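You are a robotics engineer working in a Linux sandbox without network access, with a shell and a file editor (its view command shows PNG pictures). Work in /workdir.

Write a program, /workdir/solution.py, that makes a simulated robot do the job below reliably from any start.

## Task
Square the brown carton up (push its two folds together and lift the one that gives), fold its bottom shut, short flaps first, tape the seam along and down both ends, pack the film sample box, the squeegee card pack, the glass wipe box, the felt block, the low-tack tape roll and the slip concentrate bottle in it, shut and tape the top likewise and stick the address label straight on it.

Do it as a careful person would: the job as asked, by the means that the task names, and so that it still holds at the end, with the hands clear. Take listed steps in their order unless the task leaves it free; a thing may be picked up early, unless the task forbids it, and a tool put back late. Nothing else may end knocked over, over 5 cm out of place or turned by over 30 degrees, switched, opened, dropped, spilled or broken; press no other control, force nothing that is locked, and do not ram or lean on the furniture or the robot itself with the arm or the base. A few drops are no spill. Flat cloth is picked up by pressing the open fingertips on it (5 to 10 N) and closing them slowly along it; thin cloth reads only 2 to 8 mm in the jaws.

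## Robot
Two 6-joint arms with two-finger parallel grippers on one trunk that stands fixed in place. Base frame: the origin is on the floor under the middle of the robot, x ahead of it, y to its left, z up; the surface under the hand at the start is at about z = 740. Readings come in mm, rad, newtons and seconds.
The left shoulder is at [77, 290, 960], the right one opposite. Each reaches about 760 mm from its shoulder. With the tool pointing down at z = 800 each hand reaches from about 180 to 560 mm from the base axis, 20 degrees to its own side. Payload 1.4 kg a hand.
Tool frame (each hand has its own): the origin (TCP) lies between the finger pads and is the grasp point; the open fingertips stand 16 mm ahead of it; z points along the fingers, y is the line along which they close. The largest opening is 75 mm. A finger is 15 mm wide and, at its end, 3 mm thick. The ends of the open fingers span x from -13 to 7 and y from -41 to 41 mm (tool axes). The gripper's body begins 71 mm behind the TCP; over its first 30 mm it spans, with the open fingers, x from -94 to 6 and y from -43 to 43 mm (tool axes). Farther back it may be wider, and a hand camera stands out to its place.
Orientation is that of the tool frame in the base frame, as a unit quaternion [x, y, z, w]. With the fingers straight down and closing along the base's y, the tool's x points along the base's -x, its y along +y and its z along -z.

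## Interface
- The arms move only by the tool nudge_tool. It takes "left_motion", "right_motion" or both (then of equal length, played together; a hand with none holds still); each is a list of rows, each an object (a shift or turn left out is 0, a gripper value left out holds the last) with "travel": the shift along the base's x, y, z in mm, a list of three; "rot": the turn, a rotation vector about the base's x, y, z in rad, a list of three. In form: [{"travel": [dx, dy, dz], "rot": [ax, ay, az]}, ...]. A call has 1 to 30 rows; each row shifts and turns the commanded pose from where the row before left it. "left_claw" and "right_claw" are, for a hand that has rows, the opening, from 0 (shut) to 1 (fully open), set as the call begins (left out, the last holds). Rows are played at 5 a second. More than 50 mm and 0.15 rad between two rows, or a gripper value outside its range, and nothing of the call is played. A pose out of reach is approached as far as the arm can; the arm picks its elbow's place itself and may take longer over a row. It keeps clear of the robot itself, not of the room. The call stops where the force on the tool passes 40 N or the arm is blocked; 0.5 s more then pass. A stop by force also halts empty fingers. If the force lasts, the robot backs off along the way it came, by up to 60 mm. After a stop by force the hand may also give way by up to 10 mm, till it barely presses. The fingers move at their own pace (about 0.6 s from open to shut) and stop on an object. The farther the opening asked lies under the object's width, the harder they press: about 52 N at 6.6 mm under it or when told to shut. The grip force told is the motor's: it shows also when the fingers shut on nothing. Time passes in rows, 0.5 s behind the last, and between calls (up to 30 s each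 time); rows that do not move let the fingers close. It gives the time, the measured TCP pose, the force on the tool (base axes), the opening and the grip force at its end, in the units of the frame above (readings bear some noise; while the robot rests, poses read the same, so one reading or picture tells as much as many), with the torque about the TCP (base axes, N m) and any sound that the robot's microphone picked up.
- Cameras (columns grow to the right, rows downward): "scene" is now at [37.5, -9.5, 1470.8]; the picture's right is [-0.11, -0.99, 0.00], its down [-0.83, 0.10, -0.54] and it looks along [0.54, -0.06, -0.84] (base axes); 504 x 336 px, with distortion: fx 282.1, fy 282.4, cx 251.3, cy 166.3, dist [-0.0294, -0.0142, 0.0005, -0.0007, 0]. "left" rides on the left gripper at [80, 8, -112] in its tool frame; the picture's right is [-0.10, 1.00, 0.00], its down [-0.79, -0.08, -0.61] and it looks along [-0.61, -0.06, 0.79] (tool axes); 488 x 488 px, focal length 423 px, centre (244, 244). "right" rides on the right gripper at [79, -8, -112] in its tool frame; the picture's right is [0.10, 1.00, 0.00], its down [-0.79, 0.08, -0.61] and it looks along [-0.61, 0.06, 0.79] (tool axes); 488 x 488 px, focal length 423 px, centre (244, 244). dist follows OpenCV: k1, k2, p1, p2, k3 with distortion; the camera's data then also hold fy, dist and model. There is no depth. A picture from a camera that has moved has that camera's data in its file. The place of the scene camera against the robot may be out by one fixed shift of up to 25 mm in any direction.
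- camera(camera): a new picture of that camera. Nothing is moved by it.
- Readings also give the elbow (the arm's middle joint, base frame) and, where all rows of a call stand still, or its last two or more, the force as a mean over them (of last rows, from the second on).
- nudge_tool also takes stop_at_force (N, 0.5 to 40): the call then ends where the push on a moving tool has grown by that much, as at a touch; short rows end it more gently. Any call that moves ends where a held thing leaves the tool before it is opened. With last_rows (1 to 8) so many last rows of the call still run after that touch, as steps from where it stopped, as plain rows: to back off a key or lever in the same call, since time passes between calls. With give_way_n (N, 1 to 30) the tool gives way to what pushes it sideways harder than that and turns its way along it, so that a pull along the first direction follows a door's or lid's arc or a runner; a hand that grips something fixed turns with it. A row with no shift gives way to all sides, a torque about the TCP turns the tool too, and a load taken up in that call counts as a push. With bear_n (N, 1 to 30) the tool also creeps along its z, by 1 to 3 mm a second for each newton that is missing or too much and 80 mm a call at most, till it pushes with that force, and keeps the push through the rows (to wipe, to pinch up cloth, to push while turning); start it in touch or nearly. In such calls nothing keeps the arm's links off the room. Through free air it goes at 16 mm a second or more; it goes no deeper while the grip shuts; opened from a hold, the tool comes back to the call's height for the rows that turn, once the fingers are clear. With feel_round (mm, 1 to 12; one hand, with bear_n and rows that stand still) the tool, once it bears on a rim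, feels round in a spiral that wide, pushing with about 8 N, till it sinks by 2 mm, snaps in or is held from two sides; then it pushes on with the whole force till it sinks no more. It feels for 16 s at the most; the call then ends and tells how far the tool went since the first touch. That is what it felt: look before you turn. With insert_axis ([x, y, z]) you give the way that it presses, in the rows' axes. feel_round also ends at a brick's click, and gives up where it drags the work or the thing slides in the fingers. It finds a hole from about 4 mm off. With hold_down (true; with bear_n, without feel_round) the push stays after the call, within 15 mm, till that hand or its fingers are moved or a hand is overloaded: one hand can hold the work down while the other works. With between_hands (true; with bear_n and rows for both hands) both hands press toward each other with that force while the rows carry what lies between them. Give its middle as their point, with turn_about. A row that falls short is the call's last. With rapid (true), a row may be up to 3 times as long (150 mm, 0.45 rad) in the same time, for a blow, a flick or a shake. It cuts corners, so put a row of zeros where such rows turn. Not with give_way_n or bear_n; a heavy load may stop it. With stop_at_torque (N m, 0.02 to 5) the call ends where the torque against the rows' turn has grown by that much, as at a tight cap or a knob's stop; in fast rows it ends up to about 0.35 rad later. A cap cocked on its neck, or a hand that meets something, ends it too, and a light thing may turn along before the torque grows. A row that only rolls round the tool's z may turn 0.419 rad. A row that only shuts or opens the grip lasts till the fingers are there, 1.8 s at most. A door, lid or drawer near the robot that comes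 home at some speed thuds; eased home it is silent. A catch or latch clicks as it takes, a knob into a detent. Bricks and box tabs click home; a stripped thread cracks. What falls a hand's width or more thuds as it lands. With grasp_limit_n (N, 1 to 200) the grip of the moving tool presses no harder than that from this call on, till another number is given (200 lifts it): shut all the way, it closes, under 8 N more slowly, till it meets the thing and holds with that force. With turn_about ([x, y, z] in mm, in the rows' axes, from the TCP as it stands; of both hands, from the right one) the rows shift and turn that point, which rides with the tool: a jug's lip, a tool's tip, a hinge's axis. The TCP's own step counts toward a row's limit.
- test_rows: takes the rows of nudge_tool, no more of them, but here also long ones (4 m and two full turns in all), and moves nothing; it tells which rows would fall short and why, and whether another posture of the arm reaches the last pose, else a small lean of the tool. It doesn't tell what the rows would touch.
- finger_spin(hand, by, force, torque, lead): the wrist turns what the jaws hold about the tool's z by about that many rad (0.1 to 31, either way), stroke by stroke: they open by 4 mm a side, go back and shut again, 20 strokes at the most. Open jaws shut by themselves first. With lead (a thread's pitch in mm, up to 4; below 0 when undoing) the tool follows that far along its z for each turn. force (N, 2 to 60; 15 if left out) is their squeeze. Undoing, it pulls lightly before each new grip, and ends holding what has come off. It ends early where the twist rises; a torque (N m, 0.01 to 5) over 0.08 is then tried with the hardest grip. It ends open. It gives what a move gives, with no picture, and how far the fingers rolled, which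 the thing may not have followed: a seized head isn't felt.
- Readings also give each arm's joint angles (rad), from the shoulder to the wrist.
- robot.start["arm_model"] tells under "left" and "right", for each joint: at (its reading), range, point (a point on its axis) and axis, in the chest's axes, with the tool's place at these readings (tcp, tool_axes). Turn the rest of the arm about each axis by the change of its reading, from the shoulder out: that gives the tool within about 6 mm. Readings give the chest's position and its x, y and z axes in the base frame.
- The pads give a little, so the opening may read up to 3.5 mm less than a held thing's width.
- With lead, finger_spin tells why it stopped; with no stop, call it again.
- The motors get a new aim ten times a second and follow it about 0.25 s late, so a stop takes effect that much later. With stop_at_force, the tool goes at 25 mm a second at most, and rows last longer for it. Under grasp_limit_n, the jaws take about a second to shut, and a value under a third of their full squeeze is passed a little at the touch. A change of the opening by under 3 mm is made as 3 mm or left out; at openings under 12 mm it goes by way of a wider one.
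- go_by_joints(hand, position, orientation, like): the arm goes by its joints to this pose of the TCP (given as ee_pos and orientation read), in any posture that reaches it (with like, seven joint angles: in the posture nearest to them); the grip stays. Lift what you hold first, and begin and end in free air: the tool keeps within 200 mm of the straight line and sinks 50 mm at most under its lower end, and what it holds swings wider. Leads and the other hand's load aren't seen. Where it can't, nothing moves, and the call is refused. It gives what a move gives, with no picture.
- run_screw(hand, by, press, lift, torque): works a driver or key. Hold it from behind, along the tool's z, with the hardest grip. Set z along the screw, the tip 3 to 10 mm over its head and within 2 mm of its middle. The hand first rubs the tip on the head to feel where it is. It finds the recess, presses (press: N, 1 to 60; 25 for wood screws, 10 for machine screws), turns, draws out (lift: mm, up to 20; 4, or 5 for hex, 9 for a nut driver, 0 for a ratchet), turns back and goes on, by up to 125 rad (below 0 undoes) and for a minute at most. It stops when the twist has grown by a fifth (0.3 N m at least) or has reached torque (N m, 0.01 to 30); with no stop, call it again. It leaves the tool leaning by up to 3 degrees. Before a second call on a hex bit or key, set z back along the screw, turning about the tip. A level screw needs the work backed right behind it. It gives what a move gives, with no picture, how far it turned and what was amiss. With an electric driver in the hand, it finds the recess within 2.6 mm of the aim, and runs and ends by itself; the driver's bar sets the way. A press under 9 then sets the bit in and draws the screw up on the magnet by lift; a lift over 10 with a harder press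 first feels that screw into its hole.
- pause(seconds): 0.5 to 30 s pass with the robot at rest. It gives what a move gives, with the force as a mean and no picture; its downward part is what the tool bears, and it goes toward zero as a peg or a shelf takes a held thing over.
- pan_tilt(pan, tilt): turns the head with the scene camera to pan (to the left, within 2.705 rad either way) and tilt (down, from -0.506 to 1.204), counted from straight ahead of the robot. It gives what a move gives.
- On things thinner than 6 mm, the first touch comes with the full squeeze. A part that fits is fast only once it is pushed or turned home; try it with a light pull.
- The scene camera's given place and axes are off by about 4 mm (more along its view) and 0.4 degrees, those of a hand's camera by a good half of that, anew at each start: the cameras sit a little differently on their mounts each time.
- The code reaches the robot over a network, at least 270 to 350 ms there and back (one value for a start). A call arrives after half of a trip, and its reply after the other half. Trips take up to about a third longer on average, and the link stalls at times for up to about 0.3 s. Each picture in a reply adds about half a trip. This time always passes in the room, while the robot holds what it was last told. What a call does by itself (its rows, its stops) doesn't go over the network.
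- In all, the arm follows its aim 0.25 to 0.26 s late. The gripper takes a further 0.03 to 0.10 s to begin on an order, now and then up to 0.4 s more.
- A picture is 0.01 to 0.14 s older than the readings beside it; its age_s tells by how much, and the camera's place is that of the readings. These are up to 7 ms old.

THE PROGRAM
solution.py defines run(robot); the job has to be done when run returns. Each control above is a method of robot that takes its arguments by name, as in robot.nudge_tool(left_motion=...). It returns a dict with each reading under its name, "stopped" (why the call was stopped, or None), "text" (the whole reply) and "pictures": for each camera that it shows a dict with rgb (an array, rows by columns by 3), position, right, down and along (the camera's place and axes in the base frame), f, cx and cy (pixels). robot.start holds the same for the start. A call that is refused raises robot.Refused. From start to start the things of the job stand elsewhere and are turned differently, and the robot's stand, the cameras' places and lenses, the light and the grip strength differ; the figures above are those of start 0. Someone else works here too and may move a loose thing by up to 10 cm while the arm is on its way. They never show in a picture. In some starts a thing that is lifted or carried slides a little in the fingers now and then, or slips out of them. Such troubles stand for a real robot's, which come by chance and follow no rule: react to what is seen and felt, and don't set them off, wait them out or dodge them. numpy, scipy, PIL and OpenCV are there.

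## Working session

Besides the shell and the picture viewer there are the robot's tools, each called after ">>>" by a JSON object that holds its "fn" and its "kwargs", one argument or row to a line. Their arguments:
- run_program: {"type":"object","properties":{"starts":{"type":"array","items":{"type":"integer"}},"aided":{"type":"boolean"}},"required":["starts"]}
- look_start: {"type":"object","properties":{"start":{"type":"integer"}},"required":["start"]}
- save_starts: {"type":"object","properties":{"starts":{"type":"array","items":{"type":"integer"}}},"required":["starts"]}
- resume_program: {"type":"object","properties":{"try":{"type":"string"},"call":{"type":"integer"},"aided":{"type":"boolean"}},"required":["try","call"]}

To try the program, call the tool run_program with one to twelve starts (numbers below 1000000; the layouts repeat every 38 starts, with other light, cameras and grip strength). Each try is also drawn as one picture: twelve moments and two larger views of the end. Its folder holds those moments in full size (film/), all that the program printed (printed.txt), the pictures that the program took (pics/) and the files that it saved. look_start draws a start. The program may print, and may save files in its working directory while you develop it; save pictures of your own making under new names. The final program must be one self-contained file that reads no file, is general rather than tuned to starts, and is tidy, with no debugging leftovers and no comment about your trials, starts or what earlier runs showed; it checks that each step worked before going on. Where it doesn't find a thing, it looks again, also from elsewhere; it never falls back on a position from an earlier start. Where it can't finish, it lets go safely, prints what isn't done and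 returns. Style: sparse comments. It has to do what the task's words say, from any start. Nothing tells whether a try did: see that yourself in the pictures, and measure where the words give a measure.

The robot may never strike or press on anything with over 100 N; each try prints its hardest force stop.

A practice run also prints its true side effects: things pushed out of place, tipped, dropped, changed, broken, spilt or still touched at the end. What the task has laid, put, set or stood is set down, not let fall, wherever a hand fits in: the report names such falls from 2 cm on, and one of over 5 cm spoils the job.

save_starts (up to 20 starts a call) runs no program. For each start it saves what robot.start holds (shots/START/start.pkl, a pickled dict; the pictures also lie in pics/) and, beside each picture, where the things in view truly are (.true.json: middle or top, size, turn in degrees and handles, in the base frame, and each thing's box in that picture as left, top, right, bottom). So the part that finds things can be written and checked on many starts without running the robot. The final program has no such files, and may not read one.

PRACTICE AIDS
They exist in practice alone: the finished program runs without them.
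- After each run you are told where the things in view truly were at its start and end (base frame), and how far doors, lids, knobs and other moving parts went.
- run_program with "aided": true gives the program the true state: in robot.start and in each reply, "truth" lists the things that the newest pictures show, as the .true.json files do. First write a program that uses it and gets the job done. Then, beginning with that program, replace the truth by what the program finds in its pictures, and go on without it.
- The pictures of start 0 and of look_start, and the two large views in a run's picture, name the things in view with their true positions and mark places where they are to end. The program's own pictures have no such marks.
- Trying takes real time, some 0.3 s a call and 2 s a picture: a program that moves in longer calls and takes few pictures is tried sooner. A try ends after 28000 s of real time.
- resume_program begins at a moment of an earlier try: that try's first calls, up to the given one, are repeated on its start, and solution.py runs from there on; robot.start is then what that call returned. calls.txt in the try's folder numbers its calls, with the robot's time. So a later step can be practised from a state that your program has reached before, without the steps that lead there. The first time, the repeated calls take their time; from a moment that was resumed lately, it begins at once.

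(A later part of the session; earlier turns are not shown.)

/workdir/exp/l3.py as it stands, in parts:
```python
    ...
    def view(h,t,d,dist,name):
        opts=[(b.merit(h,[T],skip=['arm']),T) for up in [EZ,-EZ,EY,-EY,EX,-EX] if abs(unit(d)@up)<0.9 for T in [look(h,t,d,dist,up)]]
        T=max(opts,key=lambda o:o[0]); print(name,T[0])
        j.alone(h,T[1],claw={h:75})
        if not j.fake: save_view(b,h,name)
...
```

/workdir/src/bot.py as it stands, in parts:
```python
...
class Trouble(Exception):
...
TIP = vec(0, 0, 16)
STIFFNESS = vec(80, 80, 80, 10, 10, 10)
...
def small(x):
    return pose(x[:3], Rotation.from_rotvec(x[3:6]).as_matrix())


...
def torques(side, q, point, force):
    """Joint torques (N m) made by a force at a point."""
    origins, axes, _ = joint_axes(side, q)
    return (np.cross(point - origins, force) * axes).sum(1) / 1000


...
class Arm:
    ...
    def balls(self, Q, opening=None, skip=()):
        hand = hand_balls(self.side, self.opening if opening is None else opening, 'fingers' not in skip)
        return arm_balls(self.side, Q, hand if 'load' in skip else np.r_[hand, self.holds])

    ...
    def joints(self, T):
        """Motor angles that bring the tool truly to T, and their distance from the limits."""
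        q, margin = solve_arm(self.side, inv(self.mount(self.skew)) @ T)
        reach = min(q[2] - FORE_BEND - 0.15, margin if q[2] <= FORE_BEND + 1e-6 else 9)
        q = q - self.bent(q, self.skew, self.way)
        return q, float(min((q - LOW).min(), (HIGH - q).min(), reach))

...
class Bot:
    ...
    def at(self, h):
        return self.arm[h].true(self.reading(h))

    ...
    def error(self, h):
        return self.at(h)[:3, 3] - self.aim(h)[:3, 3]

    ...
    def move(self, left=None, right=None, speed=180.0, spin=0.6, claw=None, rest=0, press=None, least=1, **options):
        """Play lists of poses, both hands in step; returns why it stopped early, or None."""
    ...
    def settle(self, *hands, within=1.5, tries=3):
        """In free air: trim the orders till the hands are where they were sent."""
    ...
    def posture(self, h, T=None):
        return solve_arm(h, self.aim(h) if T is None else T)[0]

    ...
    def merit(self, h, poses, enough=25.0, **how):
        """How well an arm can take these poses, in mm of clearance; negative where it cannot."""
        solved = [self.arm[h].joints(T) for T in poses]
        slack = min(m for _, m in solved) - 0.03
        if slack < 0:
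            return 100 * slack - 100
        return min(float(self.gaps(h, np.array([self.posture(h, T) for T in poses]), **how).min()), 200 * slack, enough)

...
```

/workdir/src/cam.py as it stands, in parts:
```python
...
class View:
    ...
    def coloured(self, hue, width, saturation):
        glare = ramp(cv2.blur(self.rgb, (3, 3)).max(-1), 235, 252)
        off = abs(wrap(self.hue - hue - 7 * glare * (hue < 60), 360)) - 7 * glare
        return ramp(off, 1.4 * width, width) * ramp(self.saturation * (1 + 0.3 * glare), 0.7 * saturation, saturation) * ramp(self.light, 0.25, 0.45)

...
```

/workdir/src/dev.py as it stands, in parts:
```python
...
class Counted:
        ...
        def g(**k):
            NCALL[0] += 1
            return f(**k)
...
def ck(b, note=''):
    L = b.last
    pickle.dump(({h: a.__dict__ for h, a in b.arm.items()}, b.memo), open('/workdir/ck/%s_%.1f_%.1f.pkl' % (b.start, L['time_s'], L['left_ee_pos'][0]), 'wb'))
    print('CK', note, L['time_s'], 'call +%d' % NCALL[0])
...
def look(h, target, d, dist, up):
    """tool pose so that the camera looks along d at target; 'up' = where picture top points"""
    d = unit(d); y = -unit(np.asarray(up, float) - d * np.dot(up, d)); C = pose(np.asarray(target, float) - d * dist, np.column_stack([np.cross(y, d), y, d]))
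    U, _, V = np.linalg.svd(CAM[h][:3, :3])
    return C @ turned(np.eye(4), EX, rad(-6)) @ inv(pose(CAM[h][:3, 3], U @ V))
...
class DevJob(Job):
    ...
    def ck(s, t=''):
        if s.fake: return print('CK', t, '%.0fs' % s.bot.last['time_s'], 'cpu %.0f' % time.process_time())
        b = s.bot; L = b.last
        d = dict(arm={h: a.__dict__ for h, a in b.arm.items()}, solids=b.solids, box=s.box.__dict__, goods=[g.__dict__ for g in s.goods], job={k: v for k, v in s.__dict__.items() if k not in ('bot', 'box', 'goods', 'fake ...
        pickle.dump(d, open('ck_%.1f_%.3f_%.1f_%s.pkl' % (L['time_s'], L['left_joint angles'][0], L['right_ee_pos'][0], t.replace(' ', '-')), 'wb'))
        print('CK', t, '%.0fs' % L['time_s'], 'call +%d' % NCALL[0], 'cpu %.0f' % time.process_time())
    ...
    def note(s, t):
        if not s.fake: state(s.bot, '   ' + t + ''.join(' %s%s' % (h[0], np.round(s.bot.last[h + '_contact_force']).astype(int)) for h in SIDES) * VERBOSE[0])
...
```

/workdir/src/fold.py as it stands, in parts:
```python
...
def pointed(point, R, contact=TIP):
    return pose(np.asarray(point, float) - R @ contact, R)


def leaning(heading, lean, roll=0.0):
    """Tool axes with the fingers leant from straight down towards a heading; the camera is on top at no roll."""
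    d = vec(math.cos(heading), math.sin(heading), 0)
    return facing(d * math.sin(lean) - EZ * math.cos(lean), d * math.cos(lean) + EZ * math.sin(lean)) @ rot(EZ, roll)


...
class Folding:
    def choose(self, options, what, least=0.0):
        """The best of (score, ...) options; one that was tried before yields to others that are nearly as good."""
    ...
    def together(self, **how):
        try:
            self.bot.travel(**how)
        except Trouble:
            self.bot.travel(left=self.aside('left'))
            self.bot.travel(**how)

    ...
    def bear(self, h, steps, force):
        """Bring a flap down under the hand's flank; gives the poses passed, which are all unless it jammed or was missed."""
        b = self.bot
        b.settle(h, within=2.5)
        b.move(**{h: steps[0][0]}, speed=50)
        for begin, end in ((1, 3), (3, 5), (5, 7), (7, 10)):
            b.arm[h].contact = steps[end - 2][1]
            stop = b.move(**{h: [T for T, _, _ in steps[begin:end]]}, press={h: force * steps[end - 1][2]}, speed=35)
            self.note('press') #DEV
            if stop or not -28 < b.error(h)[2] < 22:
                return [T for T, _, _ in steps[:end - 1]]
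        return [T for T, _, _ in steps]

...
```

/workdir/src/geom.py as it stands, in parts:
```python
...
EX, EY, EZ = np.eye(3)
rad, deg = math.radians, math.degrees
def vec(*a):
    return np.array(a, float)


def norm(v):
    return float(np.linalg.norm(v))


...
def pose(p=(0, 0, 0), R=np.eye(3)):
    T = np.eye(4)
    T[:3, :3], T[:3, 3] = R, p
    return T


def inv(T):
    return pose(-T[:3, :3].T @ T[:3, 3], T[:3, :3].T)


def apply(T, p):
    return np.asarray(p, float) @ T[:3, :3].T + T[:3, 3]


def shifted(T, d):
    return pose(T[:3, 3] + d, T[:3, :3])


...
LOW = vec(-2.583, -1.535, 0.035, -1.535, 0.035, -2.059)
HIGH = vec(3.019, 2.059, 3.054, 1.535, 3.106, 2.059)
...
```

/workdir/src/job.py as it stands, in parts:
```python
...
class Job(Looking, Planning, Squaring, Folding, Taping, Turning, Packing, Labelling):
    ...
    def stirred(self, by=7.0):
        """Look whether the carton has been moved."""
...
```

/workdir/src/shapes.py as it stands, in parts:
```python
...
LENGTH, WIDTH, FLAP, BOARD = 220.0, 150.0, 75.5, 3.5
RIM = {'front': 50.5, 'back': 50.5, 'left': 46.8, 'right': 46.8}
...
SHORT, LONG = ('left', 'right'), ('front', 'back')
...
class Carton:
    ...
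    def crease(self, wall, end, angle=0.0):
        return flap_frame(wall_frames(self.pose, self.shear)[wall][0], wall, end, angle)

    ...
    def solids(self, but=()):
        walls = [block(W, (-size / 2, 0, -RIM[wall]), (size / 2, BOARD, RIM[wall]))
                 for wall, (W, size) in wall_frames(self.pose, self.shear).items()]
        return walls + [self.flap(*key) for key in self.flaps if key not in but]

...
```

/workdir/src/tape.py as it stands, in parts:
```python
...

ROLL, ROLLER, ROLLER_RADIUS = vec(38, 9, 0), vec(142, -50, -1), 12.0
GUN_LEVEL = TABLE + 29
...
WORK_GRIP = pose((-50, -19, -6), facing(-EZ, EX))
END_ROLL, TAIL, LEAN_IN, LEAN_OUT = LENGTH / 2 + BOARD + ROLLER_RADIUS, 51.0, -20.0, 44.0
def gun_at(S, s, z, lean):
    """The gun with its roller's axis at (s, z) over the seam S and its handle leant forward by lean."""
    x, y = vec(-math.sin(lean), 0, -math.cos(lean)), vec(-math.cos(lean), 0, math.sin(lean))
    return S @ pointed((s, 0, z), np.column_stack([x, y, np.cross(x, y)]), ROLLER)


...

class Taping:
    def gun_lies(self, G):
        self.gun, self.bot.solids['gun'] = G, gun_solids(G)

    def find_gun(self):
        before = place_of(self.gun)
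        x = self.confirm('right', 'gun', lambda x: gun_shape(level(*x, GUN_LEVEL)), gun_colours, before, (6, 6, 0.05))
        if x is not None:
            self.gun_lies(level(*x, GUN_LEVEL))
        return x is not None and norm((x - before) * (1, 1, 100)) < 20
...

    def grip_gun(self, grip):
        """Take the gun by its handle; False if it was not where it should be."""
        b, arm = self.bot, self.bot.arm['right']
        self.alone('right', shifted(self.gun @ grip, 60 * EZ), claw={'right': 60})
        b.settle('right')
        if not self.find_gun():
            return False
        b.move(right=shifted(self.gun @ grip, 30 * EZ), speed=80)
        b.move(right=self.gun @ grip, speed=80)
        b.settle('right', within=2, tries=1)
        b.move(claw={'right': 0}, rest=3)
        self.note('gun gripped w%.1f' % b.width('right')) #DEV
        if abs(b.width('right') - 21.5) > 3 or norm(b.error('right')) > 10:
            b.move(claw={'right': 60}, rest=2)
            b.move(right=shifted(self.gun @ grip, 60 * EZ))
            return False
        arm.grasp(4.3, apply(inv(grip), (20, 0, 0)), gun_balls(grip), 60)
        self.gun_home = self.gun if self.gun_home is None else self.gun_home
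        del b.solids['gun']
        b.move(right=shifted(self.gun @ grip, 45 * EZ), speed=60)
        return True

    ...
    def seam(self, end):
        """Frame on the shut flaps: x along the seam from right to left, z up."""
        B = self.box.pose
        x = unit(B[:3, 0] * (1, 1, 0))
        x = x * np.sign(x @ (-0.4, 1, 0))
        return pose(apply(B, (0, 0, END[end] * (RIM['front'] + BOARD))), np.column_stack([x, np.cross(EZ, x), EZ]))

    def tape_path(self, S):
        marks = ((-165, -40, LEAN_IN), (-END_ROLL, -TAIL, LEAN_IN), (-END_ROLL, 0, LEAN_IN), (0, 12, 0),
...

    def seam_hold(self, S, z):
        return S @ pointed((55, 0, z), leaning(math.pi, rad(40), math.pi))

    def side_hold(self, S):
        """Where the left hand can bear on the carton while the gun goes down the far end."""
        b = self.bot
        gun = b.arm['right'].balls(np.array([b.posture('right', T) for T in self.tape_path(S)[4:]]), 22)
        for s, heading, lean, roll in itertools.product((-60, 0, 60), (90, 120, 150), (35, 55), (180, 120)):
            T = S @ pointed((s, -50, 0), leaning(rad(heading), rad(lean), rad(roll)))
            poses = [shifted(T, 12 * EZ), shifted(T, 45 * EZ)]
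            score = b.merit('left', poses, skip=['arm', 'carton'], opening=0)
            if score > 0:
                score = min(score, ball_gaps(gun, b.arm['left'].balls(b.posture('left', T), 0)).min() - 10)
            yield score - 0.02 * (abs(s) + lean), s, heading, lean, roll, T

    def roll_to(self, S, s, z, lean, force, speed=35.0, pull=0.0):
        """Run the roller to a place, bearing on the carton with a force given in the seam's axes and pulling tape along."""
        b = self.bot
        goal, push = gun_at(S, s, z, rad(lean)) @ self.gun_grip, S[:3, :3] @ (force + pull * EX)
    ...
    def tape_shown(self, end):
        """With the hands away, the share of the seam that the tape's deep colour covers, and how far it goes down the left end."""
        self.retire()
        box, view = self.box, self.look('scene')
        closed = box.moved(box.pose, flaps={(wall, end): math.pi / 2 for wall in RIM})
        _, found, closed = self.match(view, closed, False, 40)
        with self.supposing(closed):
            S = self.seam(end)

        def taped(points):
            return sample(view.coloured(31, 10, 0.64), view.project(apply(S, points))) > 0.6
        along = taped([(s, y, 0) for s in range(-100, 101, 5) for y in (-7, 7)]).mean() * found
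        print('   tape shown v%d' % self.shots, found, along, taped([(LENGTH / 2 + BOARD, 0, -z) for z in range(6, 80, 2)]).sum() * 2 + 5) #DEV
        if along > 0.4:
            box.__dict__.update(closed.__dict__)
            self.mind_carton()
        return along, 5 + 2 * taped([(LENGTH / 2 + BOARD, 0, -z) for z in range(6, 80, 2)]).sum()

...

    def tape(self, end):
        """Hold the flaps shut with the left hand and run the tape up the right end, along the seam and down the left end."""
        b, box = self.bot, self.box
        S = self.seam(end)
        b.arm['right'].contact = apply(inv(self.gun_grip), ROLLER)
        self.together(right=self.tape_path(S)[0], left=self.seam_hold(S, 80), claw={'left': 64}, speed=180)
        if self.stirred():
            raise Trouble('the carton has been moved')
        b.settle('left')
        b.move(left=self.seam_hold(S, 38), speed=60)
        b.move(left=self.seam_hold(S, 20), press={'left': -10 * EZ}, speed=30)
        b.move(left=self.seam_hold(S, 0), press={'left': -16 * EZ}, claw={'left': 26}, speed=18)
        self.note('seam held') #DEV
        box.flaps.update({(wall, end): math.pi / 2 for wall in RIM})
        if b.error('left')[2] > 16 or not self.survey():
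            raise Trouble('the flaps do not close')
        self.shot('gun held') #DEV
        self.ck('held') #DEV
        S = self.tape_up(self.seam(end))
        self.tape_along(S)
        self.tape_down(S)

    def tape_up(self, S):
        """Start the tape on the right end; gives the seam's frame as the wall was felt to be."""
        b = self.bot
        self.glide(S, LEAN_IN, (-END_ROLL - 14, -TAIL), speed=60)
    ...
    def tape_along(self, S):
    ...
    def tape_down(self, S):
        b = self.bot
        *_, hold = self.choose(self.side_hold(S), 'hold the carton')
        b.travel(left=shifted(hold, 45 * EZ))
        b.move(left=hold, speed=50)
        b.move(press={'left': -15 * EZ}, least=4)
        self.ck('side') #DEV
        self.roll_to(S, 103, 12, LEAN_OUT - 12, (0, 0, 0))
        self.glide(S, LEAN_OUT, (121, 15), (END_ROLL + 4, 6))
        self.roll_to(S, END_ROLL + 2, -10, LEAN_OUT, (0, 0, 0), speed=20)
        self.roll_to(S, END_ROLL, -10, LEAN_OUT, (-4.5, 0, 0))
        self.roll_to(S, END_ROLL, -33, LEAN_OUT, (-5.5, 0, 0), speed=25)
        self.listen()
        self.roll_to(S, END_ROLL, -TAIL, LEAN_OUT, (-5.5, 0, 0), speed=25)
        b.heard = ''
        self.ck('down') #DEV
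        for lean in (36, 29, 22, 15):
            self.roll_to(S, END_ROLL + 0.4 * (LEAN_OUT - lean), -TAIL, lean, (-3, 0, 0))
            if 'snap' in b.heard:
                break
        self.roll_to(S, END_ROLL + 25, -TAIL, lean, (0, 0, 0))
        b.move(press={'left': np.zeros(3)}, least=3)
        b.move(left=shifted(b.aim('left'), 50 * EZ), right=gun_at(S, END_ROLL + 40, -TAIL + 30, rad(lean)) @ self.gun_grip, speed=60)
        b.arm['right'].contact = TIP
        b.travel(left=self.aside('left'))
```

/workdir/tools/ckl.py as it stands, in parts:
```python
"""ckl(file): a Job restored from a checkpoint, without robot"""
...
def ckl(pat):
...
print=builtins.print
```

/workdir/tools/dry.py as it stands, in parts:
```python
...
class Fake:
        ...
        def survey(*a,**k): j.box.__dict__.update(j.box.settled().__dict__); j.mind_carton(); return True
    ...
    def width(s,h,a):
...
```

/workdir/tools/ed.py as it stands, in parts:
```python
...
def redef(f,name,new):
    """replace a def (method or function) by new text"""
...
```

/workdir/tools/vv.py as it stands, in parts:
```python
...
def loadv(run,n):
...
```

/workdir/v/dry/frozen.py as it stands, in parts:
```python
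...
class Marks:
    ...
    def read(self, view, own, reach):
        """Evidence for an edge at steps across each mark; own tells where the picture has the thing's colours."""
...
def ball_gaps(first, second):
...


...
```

View /workdir/v/a.png

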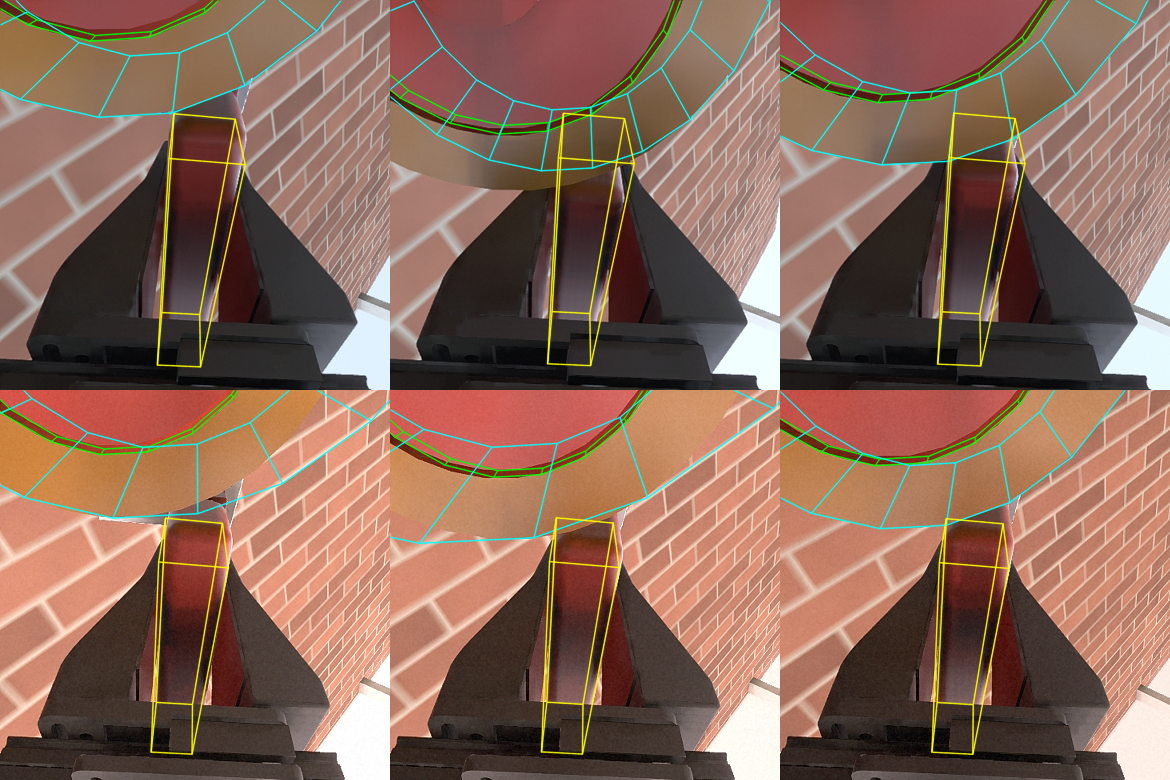

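```bash
cd /workdir && cat > /tmp/a.py <<'E'
import sys; sys.path.insert(0,'/workdir/tools')
from ckl import *
import glob
for f in sorted(glob.glob('runs/075_start*/ck_*side*'))[::2]:
    j=ckl(f[5:]); b=j.bot
    S=j.seam('top' if j.taped else 'bottom')
    o=[]
    for lean in (44,48,52,56):
        P=[gun_at(S,s,z,rad(lean))@j.gun_grip for s,z in ((END_ROLL,6),(END_ROLL,-25),(END_ROLL,-TAIL))]
        o.append((round(b.merit('right',P,skip=['arm','carton'],opening=22,enough=99)),round(b.merit('right',P,skip=['carton'],opening=22,enough=99))))
    print(f[14:26],o,np.degrees(b.arm['right'].joints(P[0])[0]).round())
    W=sorted(j.side_hold(S),key=lambda o:-o[0])
    print('    ',[ (round(w[0]),*w[1:5]) for w in W[:4]], [ (round(w[0]),*w[1:5]) for w in W if w[4]==180][:3])
print(np.degrees(LOW),np.degrees(HIGH))
E
python3 /tmp/a.py; grep -n "def leaning" -A8 src/*.py; grep -n "def coloured" -A10 src/cam.py; grep -n "def rays" -A8 src/cam.py;  grep -n "def on_level" -A8 src/cam.py
```

```text
48/ck_1328.2 [(-4, -4), (-4, -4), (-100, -100), (-105, -105)] [ 89.   9. 147. -72. 127. -54.]
     [(24, 0, 120, 35, 120), (24, 0, 120, 55, 120), (23, -60, 120, 55, 180), (23, 60, 120, 55, 120)] [(23, -60, 120, 55, 180), (21, -60, 150, 55, 180), (16, 0, 120, 55, 180)]
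48/ck_1709.9 [(-16, -16), (-16, -16), (-16, -16), (-101, -101)] [ 84.  12. 144. -71. 126. -54.]
     [(24, 0, 120, 55, 120), (23, 60, 120, 55, 120), (18, -60, 150, 55, 180), (16, 0, 120, 55, 180)] [(18, -60, 150, 55, 180), (16, 0, 120, 55, 180), (8, 0, 150, 35, 180)]
49/ck_1335.7 [(-7, -7), (-7, -7), (-7, -7), (-102, -102)] [ 86.  12. 145. -71. 128. -52.]
     [(24, 0, 120, 55, 120), (23, -60, 120, 55, 180), (23, -60, 150, 55, 180), (23, 60, 120, 55, 120)] [(23, -60, 120, 55, 180), (23, -60, 150, 55, 180), (16, 0, 120, 55, 180)]
50/ck_1677.8 [(-22, -22), (-22, -22), (-22, -22), (-22, -22)] [ 84.  17. 138. -63. 129. -57.]
     [(23, 60, 120, 55, 120), (19, 0, 120, 55, 120), (16, 0, 120, 55, 180), (13, 60, 120, 35, 120)] [(16, 0, 120, 55, 180), (11, -60, 150, 55, 180), (8, 0, 150, 35, 180)]
50/ck_755.3_ [(43, 31), (33, 25), (24, 24), (16, 16)] [ 82.   2. 135. -44. 125. -58.]
     [(23, 60, 120, 55, 120), (10, 0, 120, 55, 180), (9, 60, 150, 55, 120), (2, -60, 150, 55, 120)] [(10, 0, 120, 55, 180), (0, 0, 150, 55, 180), (-2, 60, 120, 55, 180)]
51/ck_1558.7 [(-22, -22), (-22, -22), (-22, -22), (-22, -22)] [ 83.  22. 128. -62. 136. -53.]
     [(9, 60, 150, 55, 120), (0, 0, 150, 55, 180), (0, 0, 150, 55, 120), (-2, 60, 120, 55, 180)] [(0, 0, 150, 55, 180), (-2, 60, 120, 55, 180), (-2, 0, 150, 35, 180)]
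52/ck_1550.5 [(-5, -5), (-5, -5), (-9, -9), (-101, -101)] [ 89.   9. 150. -69. 127. -58.]
     [(24, 0, 120, 35, 120), (24, 0, 120, 55, 120), (23, -60, 150, 35, 180), (23, -60, 120, 55, 180)] [(23, -60, 150, 35, 180), (23, -60, 120, 55, 180), (23, -60, 150, 55, 180)]
52/ck_758.9_ [(35, 35), (25, 25), (15, 15), (6, 6)] [ 84.  -4. 141. -47. 126. -58.]
     [(23, 60, 120, 55, 120), (16, 0, 120, 55, 180), (15, -60, 150, 55, 180), (15, 0, 120, 55, 120)] [(16, 0, 120, 55, 180), (15, -60, 150, 55, 180), (8, 0, 150, 35, 180)]
53/ck_1542.5 [(-7, -7), (-7, -7), (-7, -7), (-8, -8)] [ 87.  18. 138. -68. 135. -55.]
     [(23, 60, 120, 55, 120), (18, 0, 120, 55, 120), (15, 0, 120, 55, 180), (13, 60, 120, 35, 120)] [(15, 0, 120, 55, 180), (10, -60, 150, 55, 180), (8, 0, 150, 35, 180)]
[-148.   -87.9    2.   -87.9    2.  -118. ] [173.  118.  175.   87.9 178.  118. ]
src/fold.py:12:def leaning(heading, lean, roll=0.0):
src/fold.py-13-    """Tool axes with the fingers leant from straight down towards a heading; the camera is on top at no roll."""
src/fold.py-14-    d = vec(math.cos(heading), math.sin(heading), 0)
src/fold.py-15-    return facing(d * math.sin(lean) - EZ * math.cos(lean), d * math.cos(lean) + EZ * math.sin(lean)) @ rot(EZ, roll)
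src/fold.py-16-
src/fold.py-17-
src/fold.py-18-def sole_path(C, heading, roll, angles):
src/fold.py-19-    """Poses that bear down on a flap's free edge with a flank of the shut fingers; heading 0 is tips inward."""
src/fold.py-20-    toes = math.copysign(1, math.cos(heading))
41:    def coloured(self, hue, width, saturation):
42-        glare = ramp(cv2.blur(self.rgb, (3, 3)).max(-1), 235, 252)
43-        off = abs(wrap(self.hue - hue - 7 * glare * (hue < 60), 360)) - 7 * glare
44-        return ramp(off, 1.4 * width, width) * ramp(self.saturation * (1 + 0.3 * glare), 0.7 * saturation, saturation) * ramp(self.light, 0.25, 0.45)
45-
46-    def white(self):
47-        return ramp(self.light, 1.45, 1.9) * ramp(self.saturation, 0.32, 0.22)
48-
49-    def bend(self, u):
50-        k1, k2, p1, p2, k3 = self.dist
51-        x, y = u[..., 0], u[..., 1]
60:    def rays(self, pixels):
61-        d = (np.asarray(pixels, float) - self.centre) / self.focal
62-        u = d.copy()
63-        for _ in range(8 * self.dist.any()):
64-            u += d - self.bend(u)
65-        return np.concatenate([u, np.ones_like(u[..., :1])], -1) @ self.pose[:3, :3].T
66-
67-    def on_level(self, pixels, z):
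68-        d = self.rays(pixels)
67:    def on_level(self, pixels, z):
68-        d = self.rays(pixels)
69-        return self.pose[:3, 3] + d * ((z - self.pose[2, 3]) / np.minimum(d[..., 2:], -1e-6))
70-
71-    def inside(self, pixels, border=2):
72-        return ((pixels >= border) & (pixels <= self.size - 1 - border)).all(-1)
73-
74-    def paint(self, clouds, grow=0):
75-        """Where in the picture the convex hulls of these sets of points lie."""
```

```bash
cd /workdir && cat > /tmp/a.py <<'E'
import sys; sys.path.insert(0,'/workdir/tools')
from ckl import *
j=ckl('075_start50/ck_1677*side*'); print({k:(len(v),v[0][0][:3,3].round()) for k,v in j.bot.solids.items()}); print(j.box.pose[:3,3])
E
python3 /tmp/a.py; grep -n "def mind_carton" -A16 src/*.py; grep -n "def choose" -A16 src/fold.py src/sight.py src/shapes.py src/square.py| head -40; grep -n "def together" -A22 src/*.py; grep -n "def alone" -A12 src/*.py; sed -n 1,40p src/cam.py
```

```text
{'poster': (1, array([784., -22., 840.])), 'carton': (12, array([479., -11., 794.])), 'feeder': (1, array([ 607., -320.,  778.])), 'glass wipe box': (1, array([451.,  17., 761.])), 'low-tack tape roll': (1, array([421., -27., 757.])), 'squeegee card pack': (1, array([377.,  65., 756.])), 'film sample box': (1, array([339.,  32., 765.])), 'felt block': (1, array([361.,  14., 795.])), 'slip concentrate bottle': (1, array([390.,  50., 801.]))}
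[426.5 -66.7 794. ]
src/sight.py:223:    def mind_carton(self):
src/sight.py-224-        """Have the arms keep off the carton, and on their ways also off all the room that its loose flaps may take."""
src/sight.py-225-        box, end = self.box, self.upper_end()
src/sight.py-226-        self.bot.solids['carton'] = box.solids()
src/sight.py-227-        corner = vec(LENGTH / 2, WIDTH / 2, 0)
src/sight.py-228-        self.bot.shroud = [block(box.pose, -corner, corner + END[end] * (RIM['front'] + FLAP) * EZ)] if end and end not in self.taped else []
src/sight.py-229-
src/sight.py-230-    def inspect(self):
src/sight.py-231-        """With the arms out of the way, find the carton and how its upper flaps stand."""
src/sight.py-232-        self.retire()
src/sight.py-233-        self.resurvey([self.box], True)
src/sight.py-234-
src/sight.py-235-    def resurvey(self, guesses, flaps=False):
src/sight.py-236-        """Find the carton after a step that may have left it in one of several ways, the likeliest first."""
src/sight.py-237-        self.box.__dict__.update(guesses[0].__dict__)
src/sight.py-238-        if not self.survey(flaps, 30, guesses):
src/sight.py-239-            self.retire()
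src/fold.py:35:    def choose(self, options, what, least=0.0):
src/fold.py-36-        """The best of (score, ...) options; one that was tried before yields to others that are nearly as good."""
src/fold.py-37-        def name(option):
src/fold.py-38-            return (what, *[a for a in option[1:] if isinstance(a, (int, str))])
src/fold.py-39-        options = list(options)
src/fold.py-40-        best = max((o for o in options if o[0] >= least - 5 * min(self.attempt, 3)), key=lambda o: o[0] - 4 * self.tried[name(o)], default=None)
src/fold.py-41-        if best is None:
src/fold.py-42-            print('   best', max([o[0] for o in options], default=None)) #DEV
src/fold.py-43-            raise Trouble('found no way to ' + what)
src/fold.py-44-        self.tried[name(best)] += 1
src/fold.py-45-        print('   choose', what, [round(float(a), 1) if isinstance(a, float) else a for a in best if isinstance(a, (int, float, str))]) #DEV
src/fold.py-46-        return best[1:]
src/fold.py-47-
src/fold.py-48-    def aside(self, h):
src/fold.py-49-        return pose((210, SIGN[h] * 470, 1010), facing((0.25, 0, -1), -EX))
src/fold.py-50-
src/fold.py-51-    def alone(self, h, T, **how):
src/fold.py:57:    def together(self, **how):
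src/fold.py-58-        try:
src/fold.py-59-            self.bot.travel(**how)
src/fold.py-60-        except Trouble:
src/fold.py-61-            self.bot.travel(left=self.aside('left'))
src/fold.py-62-            self.bot.travel(**how)
src/fold.py-63-
src/fold.py-64-    def pinches(self, end, spot):
src/fold.py-65-        """Ways to pinch the upper flap at one end of the lying carton and to stand it on or near a spot."""
src/fold.py-66-        b, box = self.bot, self.box
src/fold.py-67-        wall = max(LONG, key=lambda w: box.crease(w, end)[2, 3])
src/fold.py-68-
src/fold.py-69-        def pinch(tilt, slant, along, side):
src/fold.py-70-            return box.crease(wall, end, -tilt) @ pose((along, BOARD / 2, 55), facing((math.sin(slant), 0, -math.cos(slant)), side * EX))
src/fold.py-71-
src/fold.py-72-        def way(start, goal):
src/fold.py-73-            inward = -(goal @ inv(box.pose) @ box.crease(wall, end))[:3, 1]
src/fold.py-74-            A, B = shifted(start, 45 * EZ), shifted(goal, 30 * EZ + 25 * inward)
src/fold.py-75-            return [shifted(blend(A, B, t), 45 * math.sin(math.pi * t) * EZ) for t in np.linspace(0, 1, 9)] + [shifted(goal, 12 * EZ + 18 * inward)]
src/fold.py-76-        offsets = np.array([(0, 0, 0), (0, 0, -0.14), (-20, 0, 0), (15, -15, -0.14), (-45, -10, 0), (-70, -40, -0.1)])
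src/fold.py-77-        goals = [(0.25 * norm(d * (1, 1, 150)), standing(*(spot + d + (0, 0, half)), end)) for d in offsets for half in (0, math.pi)]
src/fold.py-78-        goals = [(cost, goal.pose) for cost, goal in goals if norm(rotvec(goal.pose @ inv(box.pose))) < 2.1 and self.standing_room(goal, 75) > -20]
src/fold.py-79-        for h, tilt, slant, along, side in itertools.product(SIDES, (15, 25), range(-60, 61, 15), (-40, 0, 40), (1, -1)):
src/fold.py:51:    def alone(self, h, T, **how):
src/fold.py-52-        """Bring one hand to T with the other out of its way."""
src/fold.py-53-        b, o = self.bot, OTHER[h]
src/fold.py-54-        near = b.gaps(h, b.posture(h, T), skip=[*b.solids, 'table'])[0] < 90
src/fold.py-55-        b.travel(**{h: T}, **({o: self.aside(o)} if near else {}), **how)
src/fold.py-56-
src/fold.py-57-    def together(self, **how):
src/fold.py-58-        try:
src/fold.py-59-            self.bot.travel(**how)
src/fold.py-60-        except Trouble:
src/fold.py-61-            self.bot.travel(left=self.aside('left'))
src/fold.py-62-            self.bot.travel(**how)
src/fold.py-63-


# ---------------------------------------------------------------- pictures

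def sample(image, pixels):
    m = np.asarray(pixels, np.float32).reshape(-1, 1, 2)
    out = [cv2.remap(image, m[i:i + 30000], None, cv2.INTER_LINEAR, borderMode=cv2.BORDER_REPLICATE) for i in range(0, len(m), 30000)]
    return np.concatenate(out).reshape(np.shape(pixels)[:-1] + image.shape[2:])


def ramp(x, zero, one):
    return np.clip((x - zero) / (one - zero), 0, 1)


class View:
    """A picture with its camera's lens and pose (x right, y down, z along), and colours relative to the table's."""

    def __init__(self, picture):
        self.rgb = np.asarray(picture['rgb'], np.float32)
        x, z = unit(picture['right']), unit(picture['along'])
        x = unit(x - z * (x @ z))
        self.pose = pose(picture['position'], np.column_stack([x, np.cross(z, x), z]))
        self.focal = vec(picture['f'], picture.get('fy', picture['f']))
        self.centre = vec(picture['cx'], picture['cy'])
        self.dist = np.asarray(picture.get('dist', np.zeros(5)), float)
        self.size = vec(self.rgb.shape[1], self.rgb.shape[0])
        self.open, self.worktop = np.ones((2, *self.rgb.shape[:2]), np.float32)
        self.balanced = (self.rgb + 2) / self.grey()
        self.hue, self.saturation, self.light = cv2.split(cv2.cvtColor(cv2.GaussianBlur(self.balanced, (0, 0), 0.7), cv2.COLOR_RGB2HSV))

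    def grey(self):
        pixels = self.pixels()[::4, ::4].reshape(-1, 2)
        colours = cv2.blur(self.rgb, (3, 3))[::4, ::4].reshape(-1, 3) + 2
        plain = (colours.min(1) > 0.7 * colours.max(1)) & (colours.max(1) < 170)
        plain &= (abs(self.on_level(pixels, TABLE)[:, :2] - (520, 0)) < (330, 620)).all(1)
        return np.median(colours[plain], 0) if plain.sum() > 100 else np.full(3, 64, np.float32)

    def pixels(self):
        return np.stack(np.meshgrid(np.arange(self.size[0]), np.arange(self.size[1])), -1)
```

```bash
cd /workdir && cat tools/e; cat > /tmp/new.py <<'E'
def hub_rim(view):
    """Rays to the line where the gun's red hub meets the tape round it, as the hand that holds the gun sees it."""
    tape = ndimage.binary_opening(view.coloured(31, 13, 0.25)[:300] > 0.5, np.ones((9, 3)))
    columns = np.arange(20, 340, 5)
    rows = tape[:, columns].argmax(0)
    return view.rays(np.c_[columns, rows - 0.5][rows > 8])


def hub_fit(view, gun, spread):
    """The numbers x for which the gun's pose gun(x) puts its hub where the view shows it; None if none do."""
    rays = hub_rim(view)

    def off(x):
        G = inv(gun(x))
        eye, d = apply(G, view.pose[:3, 3]), rays @ G[:3, :3].T
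        return np.r_[(np.linalg.norm((eye + d * (24 - eye[2]) / d[:, 2:] - ROLL)[:, :2], axis=1) - HUB_RADIUS) / 0.3, x / spread]
    x = least_squares(off, np.zeros(len(spread)), loss='soft_l1', x_scale=spread).x
    return x if (abs(off(x)[:len(rays)]) < 2).sum() > 20 else None
E
cat > /tmp/a.py <<'E'
import sys,re; sys.argv=['x']; exec(open('/workdir/tools/vv.py').read().split("if __name__")[0])
print=builtins.print
exec(open('/tmp/new.py').read()); HUB_RADIUS=38
for s in range(48,54):
    R='runs/075_start%d'%s
    for m in re.finditer(r'gun held v(\d+)',open(R+'/log.txt').read()):
        v=loadv(R,m[1]); d=v.d; g=d['truth']['red tape gun']; H=d['at']['right']
        G=H@inv(WORK_GRIP); c=apply(inv(G),apply(d['gauge'],g['centre'])); hd=apply(inv(G),apply(d['gauge'],g['handles'][0]))
        piv=-deg(math.atan2(hd[2]-c[2],93))
        x=hub_fit(v,lambda x:G@pose(x),vec(8,3,8))
        print(s,m[1],'true dx %.1f z %.1f piv %.1f'%(hd[0]+93,hd[2],piv),'hub',x,len(hub_rim(v)))
E
python3 /tmp/a.py
```

```text
#!/bin/bash
cd /workdir; (cat tools/ed.py; cat) | python3 - && tools/mk.sh ${1:-exp/full.py}
48 57 true dx 3.8 z 2.9 piv -0.3 hub [ 2.6 -0.5  0.8] 49
48 110 true dx 0.3 z 3.3 piv -0.7 hub [ 0.3 -0.3  0.3] 53
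48 119 true dx -18.2 z 4.0 piv -1.1 hub [-19.3  -1.4   0.1] 64
48 126 true dx -10.5 z 2.5 piv -0.7 hub [-11.   -0.3   0.2] 64
48 133 true dx -1.6 z 1.6 piv -0.4 hub [-2.  -0.6 -0.4] 56
49 56 true dx 2.5 z 3.6 piv -1.1 hub [ 0.9 -1.9 -1.3] 56
49 111 true dx 2.6 z 3.2 piv -0.4 hub [ 1.7 -1.8 -1.1] 55
50 55 true dx 0.9 z 1.1 piv -3.9 hub [ 3.1  0.6 -8. ] 52
50 62 true dx -0.8 z 1.5 piv -0.3 hub [ 0.6  0.2 -1.1] 56
50 119 true dx -1.4 z -0.4 piv -0.6 hub [-0.5 -0.2 -2.4] 57
50 127 true dx -1.7 z 0.5 piv -0.6 hub [-0.7 -0.  -1.7] 57
50 135 true dx -1.7 z 1.7 piv -0.7 hub [-0.4  0.4 -1. ] 57
50 143 true dx 0.1 z 2.9 piv -3.0 hub [ 2.4  0.2 -4.8] 53
51 57 true dx 3.7 z 8.5 piv -1.1 hub [ 4.1 -1.6  3.2] 58
51 111 true dx 1.0 z 7.7 piv -1.3 hub [ 1.1 -1.6  2.2] 60
51 124 true dx 3.4 z 7.6 piv -1.0 hub [ 4.2 -2.2  2.7] 59
52 55 true dx 1.0 z 7.1 piv -0.9 hub [ 1.5 -0.6  2.2] 64
52 62 true dx 0.8 z 4.8 piv -0.1 hub [ 1.6 -0.6  1. ] 64
52 69 true dx -1.7 z 3.2 piv -0.3 hub [-1.2 -0.9 -1.3] 64
52 121 true dx 3.5 z 5.0 piv -0.6 hub [ 4.  -0.2  0.3] 61
53 55 true dx 1.9 z 8.1 piv -7.0 hub [ 2.  -1.6 -8.2] 55
53 63 true dx 0.7 z 4.6 piv -0.4 hub [-0.8 -2.1  1.4] 60
53 118 true dx 3.4 z 6.0 piv -6.6 hub [ 3.7 -1.1 -8.9] 53
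53 126 true dx 3.3 z 4.4 piv -0.7 hub [ 2.2 -2.1 -0.2] 58
```

```bash
cd /workdir && tools/e <<'E'
sub('tape','''ROLL, ROLLER, ROLLER_RADIUS = vec(38, 9, 0), vec(142, -50, -1), 12.0''','''ROLL, ROLLER, ROLLER_RADIUS, HUB_RADIUS = vec(38, 9, 0), vec(142, -50, -1), 12.0, 38.0''')
sub('tape','''class Taping:
''','''def fit_hub(view, gun, spread):
    """The numbers x for which the pose gun(x) puts the rim of the red hub where the holding hand's camera shows it."""
    tape = ndimage.binary_opening(view.coloured(31, 13, 0.25)[:300] > 0.5, np.ones((9, 3)))
    columns = np.arange(20, 340, 5)
    rows = tape[:, columns].argmax(0)
    rays = view.rays(np.c_[columns, rows - 0.5][rows > 8])

    def off(x):
        G = inv(gun(x))
        eye, d = apply(G, view.pose[:3, 3]), rays @ G[:3, :3].T
        return np.r_[(np.linalg.norm((eye + d * (24 - eye[2]) / d[:, 2:] - ROLL)[:, :2], axis=1) - HUB_RADIUS) / 0.3, x / spread]
    x = least_squares(off, np.zeros(len(spread)), loss='soft_l1', x_scale=spread).x
    return x * ((abs(off(x)[:len(rays)]) < 2).sum() > 20)


class Taping:
''')
sub('tape','''    def grip_gun(self, grip):''','''    def see_grip(self, *spread):
        """Correct how the gun sits in the fingers: shifted along the tool's axes, and pivoted between the pads."""
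        def grip(x):
            return self.gun_grip @ small((*x[:3], 0, x[3], 0))
        hand = self.bot.at('right')
        x = fit_hub(self.look('right'), lambda x: hand @ inv(grip(x)), vec(*spread))
        print('   grip v%d' % self.shots, x * (1, 1, 1, 57.3)) #DEV
        self.gun_grip = grip(x)

    def grip_gun(self, grip):''')
sub('tape','''        if abs(b.width('right') - 21.5) > 3 or norm(b.error('right')) > 10:''','''        self.gun_grip = WORK_GRIP
        if grip is WORK_GRIP:
            self.see_grip(8, 2, 5, 1e-3)
        if abs(b.width('right') - 21.5) > 3 or norm(b.error('right')) > 10 or norm((self.gun_grip - WORK_GRIP)[:3, 3]) > 14:
            self.gun_lies(shifted(self.gun, self.gun[:3, 0] * (WORK_GRIP - self.gun_grip)[0, 3]))''')
redef('tape','seam_hold','''
def seam_hold(self, S, z, y=0.0):
    return S @ pointed((55, y, z), leaning(math.pi, rad(40), math.pi))
''')
redef('tape','side_hold','''
def side_hold(self, S):
    """Where the left hand can bear on the carton while the gun goes down the far end; a pad's corner could dig into the board."""
    b, left = self.bot, self.bot.arm['left']
    postures = np.array([b.posture('right', T) for T in self.tape_path(S)[4:]])
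    gun, bare = (b.arm['right'].balls(postures, 22, skip) for skip in ([], ['load']))
    for s, heading, lean, roll in itertools.product((-60, -30, 0, 30, 60), (105, 120, 135, 150), (40, 55), (180, 120)):
        T = S @ pointed((s, -50, 0), leaning(rad(heading), rad(lean), rad(roll)))
        score = b.merit('left', [shifted(T, 12 * EZ), shifted(T, 45 * EZ)], skip=['arm', 'carton'], opening=0)
        if score > 0:
            q = b.posture('left', T)
            leading = q - torques('left', q, apply(T, TIP), 16 * EZ) / STIFFNESS
            score = min(score, ball_gaps(gun, left.balls(q, 0)).min() - 10, ball_gaps(bare, left.balls(leading, 0)).min() - 58)
        yield min(score, 25 if roll == 180 else 8) - 0.02 * abs(s), s, heading, lean, roll, T
''')
sub('tape','''        print('   tape shown v%d' % self.shots, found, along, taped([(LENGTH / 2 + BOARD, 0, -z) for z in range(6, 80, 2)]).sum() * 2 + 5) #DEV
''','''        down = 7 + 2 * np.argmin([*taped([(LENGTH / 2 + BOARD, 0, -z) for z in range(8, 80, 2)]), False])
        print('   tape shown v%d' % self.shots, found, along, down) #DEV
''')
sub('tape','''        return along, 5 + 2 * taped([(LENGTH / 2 + BOARD, 0, -z) for z in range(6, 80, 2)]).sum()''','''        return along, down''')
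redef('tape','tape','''
def tape(self, end):
    """Hold the flaps shut with the left hand and run the tape up the right end, along the seam and down the left end."""
    b, box = self.bot, self.box
    S = self.seam(end)
    edges = [apply(inv(S) @ box.crease(wall, end, box.flaps[wall, end]), (0, 0, FLAP))[1] for wall in LONG]
    middle, span = np.mean(edges), np.clip(np.ptp(edges) + 28, 64, 75)
    self.together(right=self.tape_path(S)[0], left=self.seam_hold(S, 80, middle), claw={'left': span}, speed=180)
    if self.stirred():
        raise Trouble('the carton has been moved')
    self.see_grip(1.5, 0.5, 0.5, 0.1)
    b.arm['right'].contact = apply(inv(self.gun_grip), ROLLER)
    b.settle('left')
    b.move(left=self.seam_hold(S, 38, middle), speed=60)
    b.move(left=self.seam_hold(S, 20, middle / 2), press={'left': -10 * EZ}, speed=30)
    stop = b.move(left=self.seam_hold(S, 0), press={'left': -16 * EZ}, claw={'left': 26}, speed=18)
    self.note('seam held') #DEV
    box.flaps.update({(wall, end): math.pi / 2 for wall in RIM})
    if stop or b.error('left')[2] > 16 or not self.survey():
        raise Trouble('the flaps do not close')
    self.ck('held') #DEV
    S = self.tape_up(self.seam(end))
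    self.tape_along(S)
    self.tape_down(S)
''')
sub('tape','''        *_, hold = self.choose(self.side_hold(S), 'hold the carton')
''','''        *_, roll, hold = self.choose(self.side_hold(S), 'hold the carton', -5)
        steep = next((a for a in (52, 48) if b.arm['right'].joints(gun_at(S, END_ROLL, -36, rad(a)) @ self.gun_grip)[1] > 0.03), LEAN_OUT)
''')
sub('tape','''        b.move(press={'left': -15 * EZ}, least=4)''','''        b.move(press={'left': -(17 if roll == 180 else 11) * EZ}, least=4)''')
sub('tape','''        self.roll_to(S, END_ROLL + 2, -10, LEAN_OUT, (0, 0, 0), speed=20)
        self.roll_to(S, END_ROLL, -10, LEAN_OUT, (-4.5, 0, 0))
        self.roll_to(S, END_ROLL, -33, LEAN_OUT, (-5.5, 0, 0), speed=25)
''','''        self.roll_to(S, END_ROLL + 2, -10, steep, (0, 0, 0), speed=20)
        self.roll_to(S, END_ROLL, -10, steep, (-4.5, 0, 0))
        self.roll_to(S, END_ROLL, -36, steep, (-5, 0, 0), speed=25)
''')
sub('tape','''        self.roll_to(S, END_ROLL, -TAIL, LEAN_OUT, (-5.5, 0, 0), speed=25)''','''        self.roll_to(S, END_ROLL, -TAIL, (steep + LEAN_OUT) / 2, (-5, 0, 0), speed=25)''')
sub('fold','''not -28 < b.error(h)[2] < 22''','''not -42 < b.error(h)[2] < 22''')
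E
grep -n "def crease" -A10 src/shapes.py; grep -n "def pack" -B2 -A60 src/pack.py | sed -n 1,110p
```

```text
33:    def crease(self, wall, end, angle=0.0):
34-        return flap_frame(wall_frames(self.pose, self.shear)[wall][0], wall, end, angle)
35-
36-    def flap(self, wall, end):
37-        half = LENGTH / 2 - 1.5 if wall in LONG else WIDTH / 2 - 3
38-        return block(self.crease(wall, end, self.flaps[wall, end]), (-half, 0, 0), (half, BOARD, FLAP))
39-
40-    def solids(self, but=()):
41-        walls = [block(W, (-size / 2, 0, -RIM[wall]), (size / 2, BOARD, RIM[wall]))
42-                 for wall, (W, size) in wall_frames(self.pose, self.shear).items()]
43-        return walls + [self.flap(*key) for key in self.flaps if key not in but]
246-        return path
247-
248:    def pack(self, good):
249-        b = self.bot
250-        for _ in range(10):
251-            self.bring(self.pack_spot, 40)
252-            self.zone = beads(self.box.solids(), 30)
253-            score, P, kind = self.best_grip(good, [good.grip])
254-            if score < -3:
255-                self.shift_good(good, 100)
256-            elif self.take(good, P, kind):
257-                break
258-        else:
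259-            raise Trouble('could not take the ' + good.name)
260-        self.survey()
261-        K = self.floor()
262-        path = self.way_in(good, K)
263-        b.travel(left=path[0])
264-        self.shot('carried', 'left') #DEV
265-        if self.stirred():
266-            raise Trouble('the carton has been moved')
267-        b.move(left=path[1:3], speed=60)
268-        b.settle('left', within=2)
269-        b.move(left=path[3:-2], speed=45)
270-        b.settle('left', within=2.5, tries=1)
271-        b.move(left=path[-2:], speed=30)
272-        self.note('in') #DEV
273-        self.let_go(good, K @ pose(good.slot))
274-        b.move(left=path[-2::-1], speed=80)
275-        self.survey()
```

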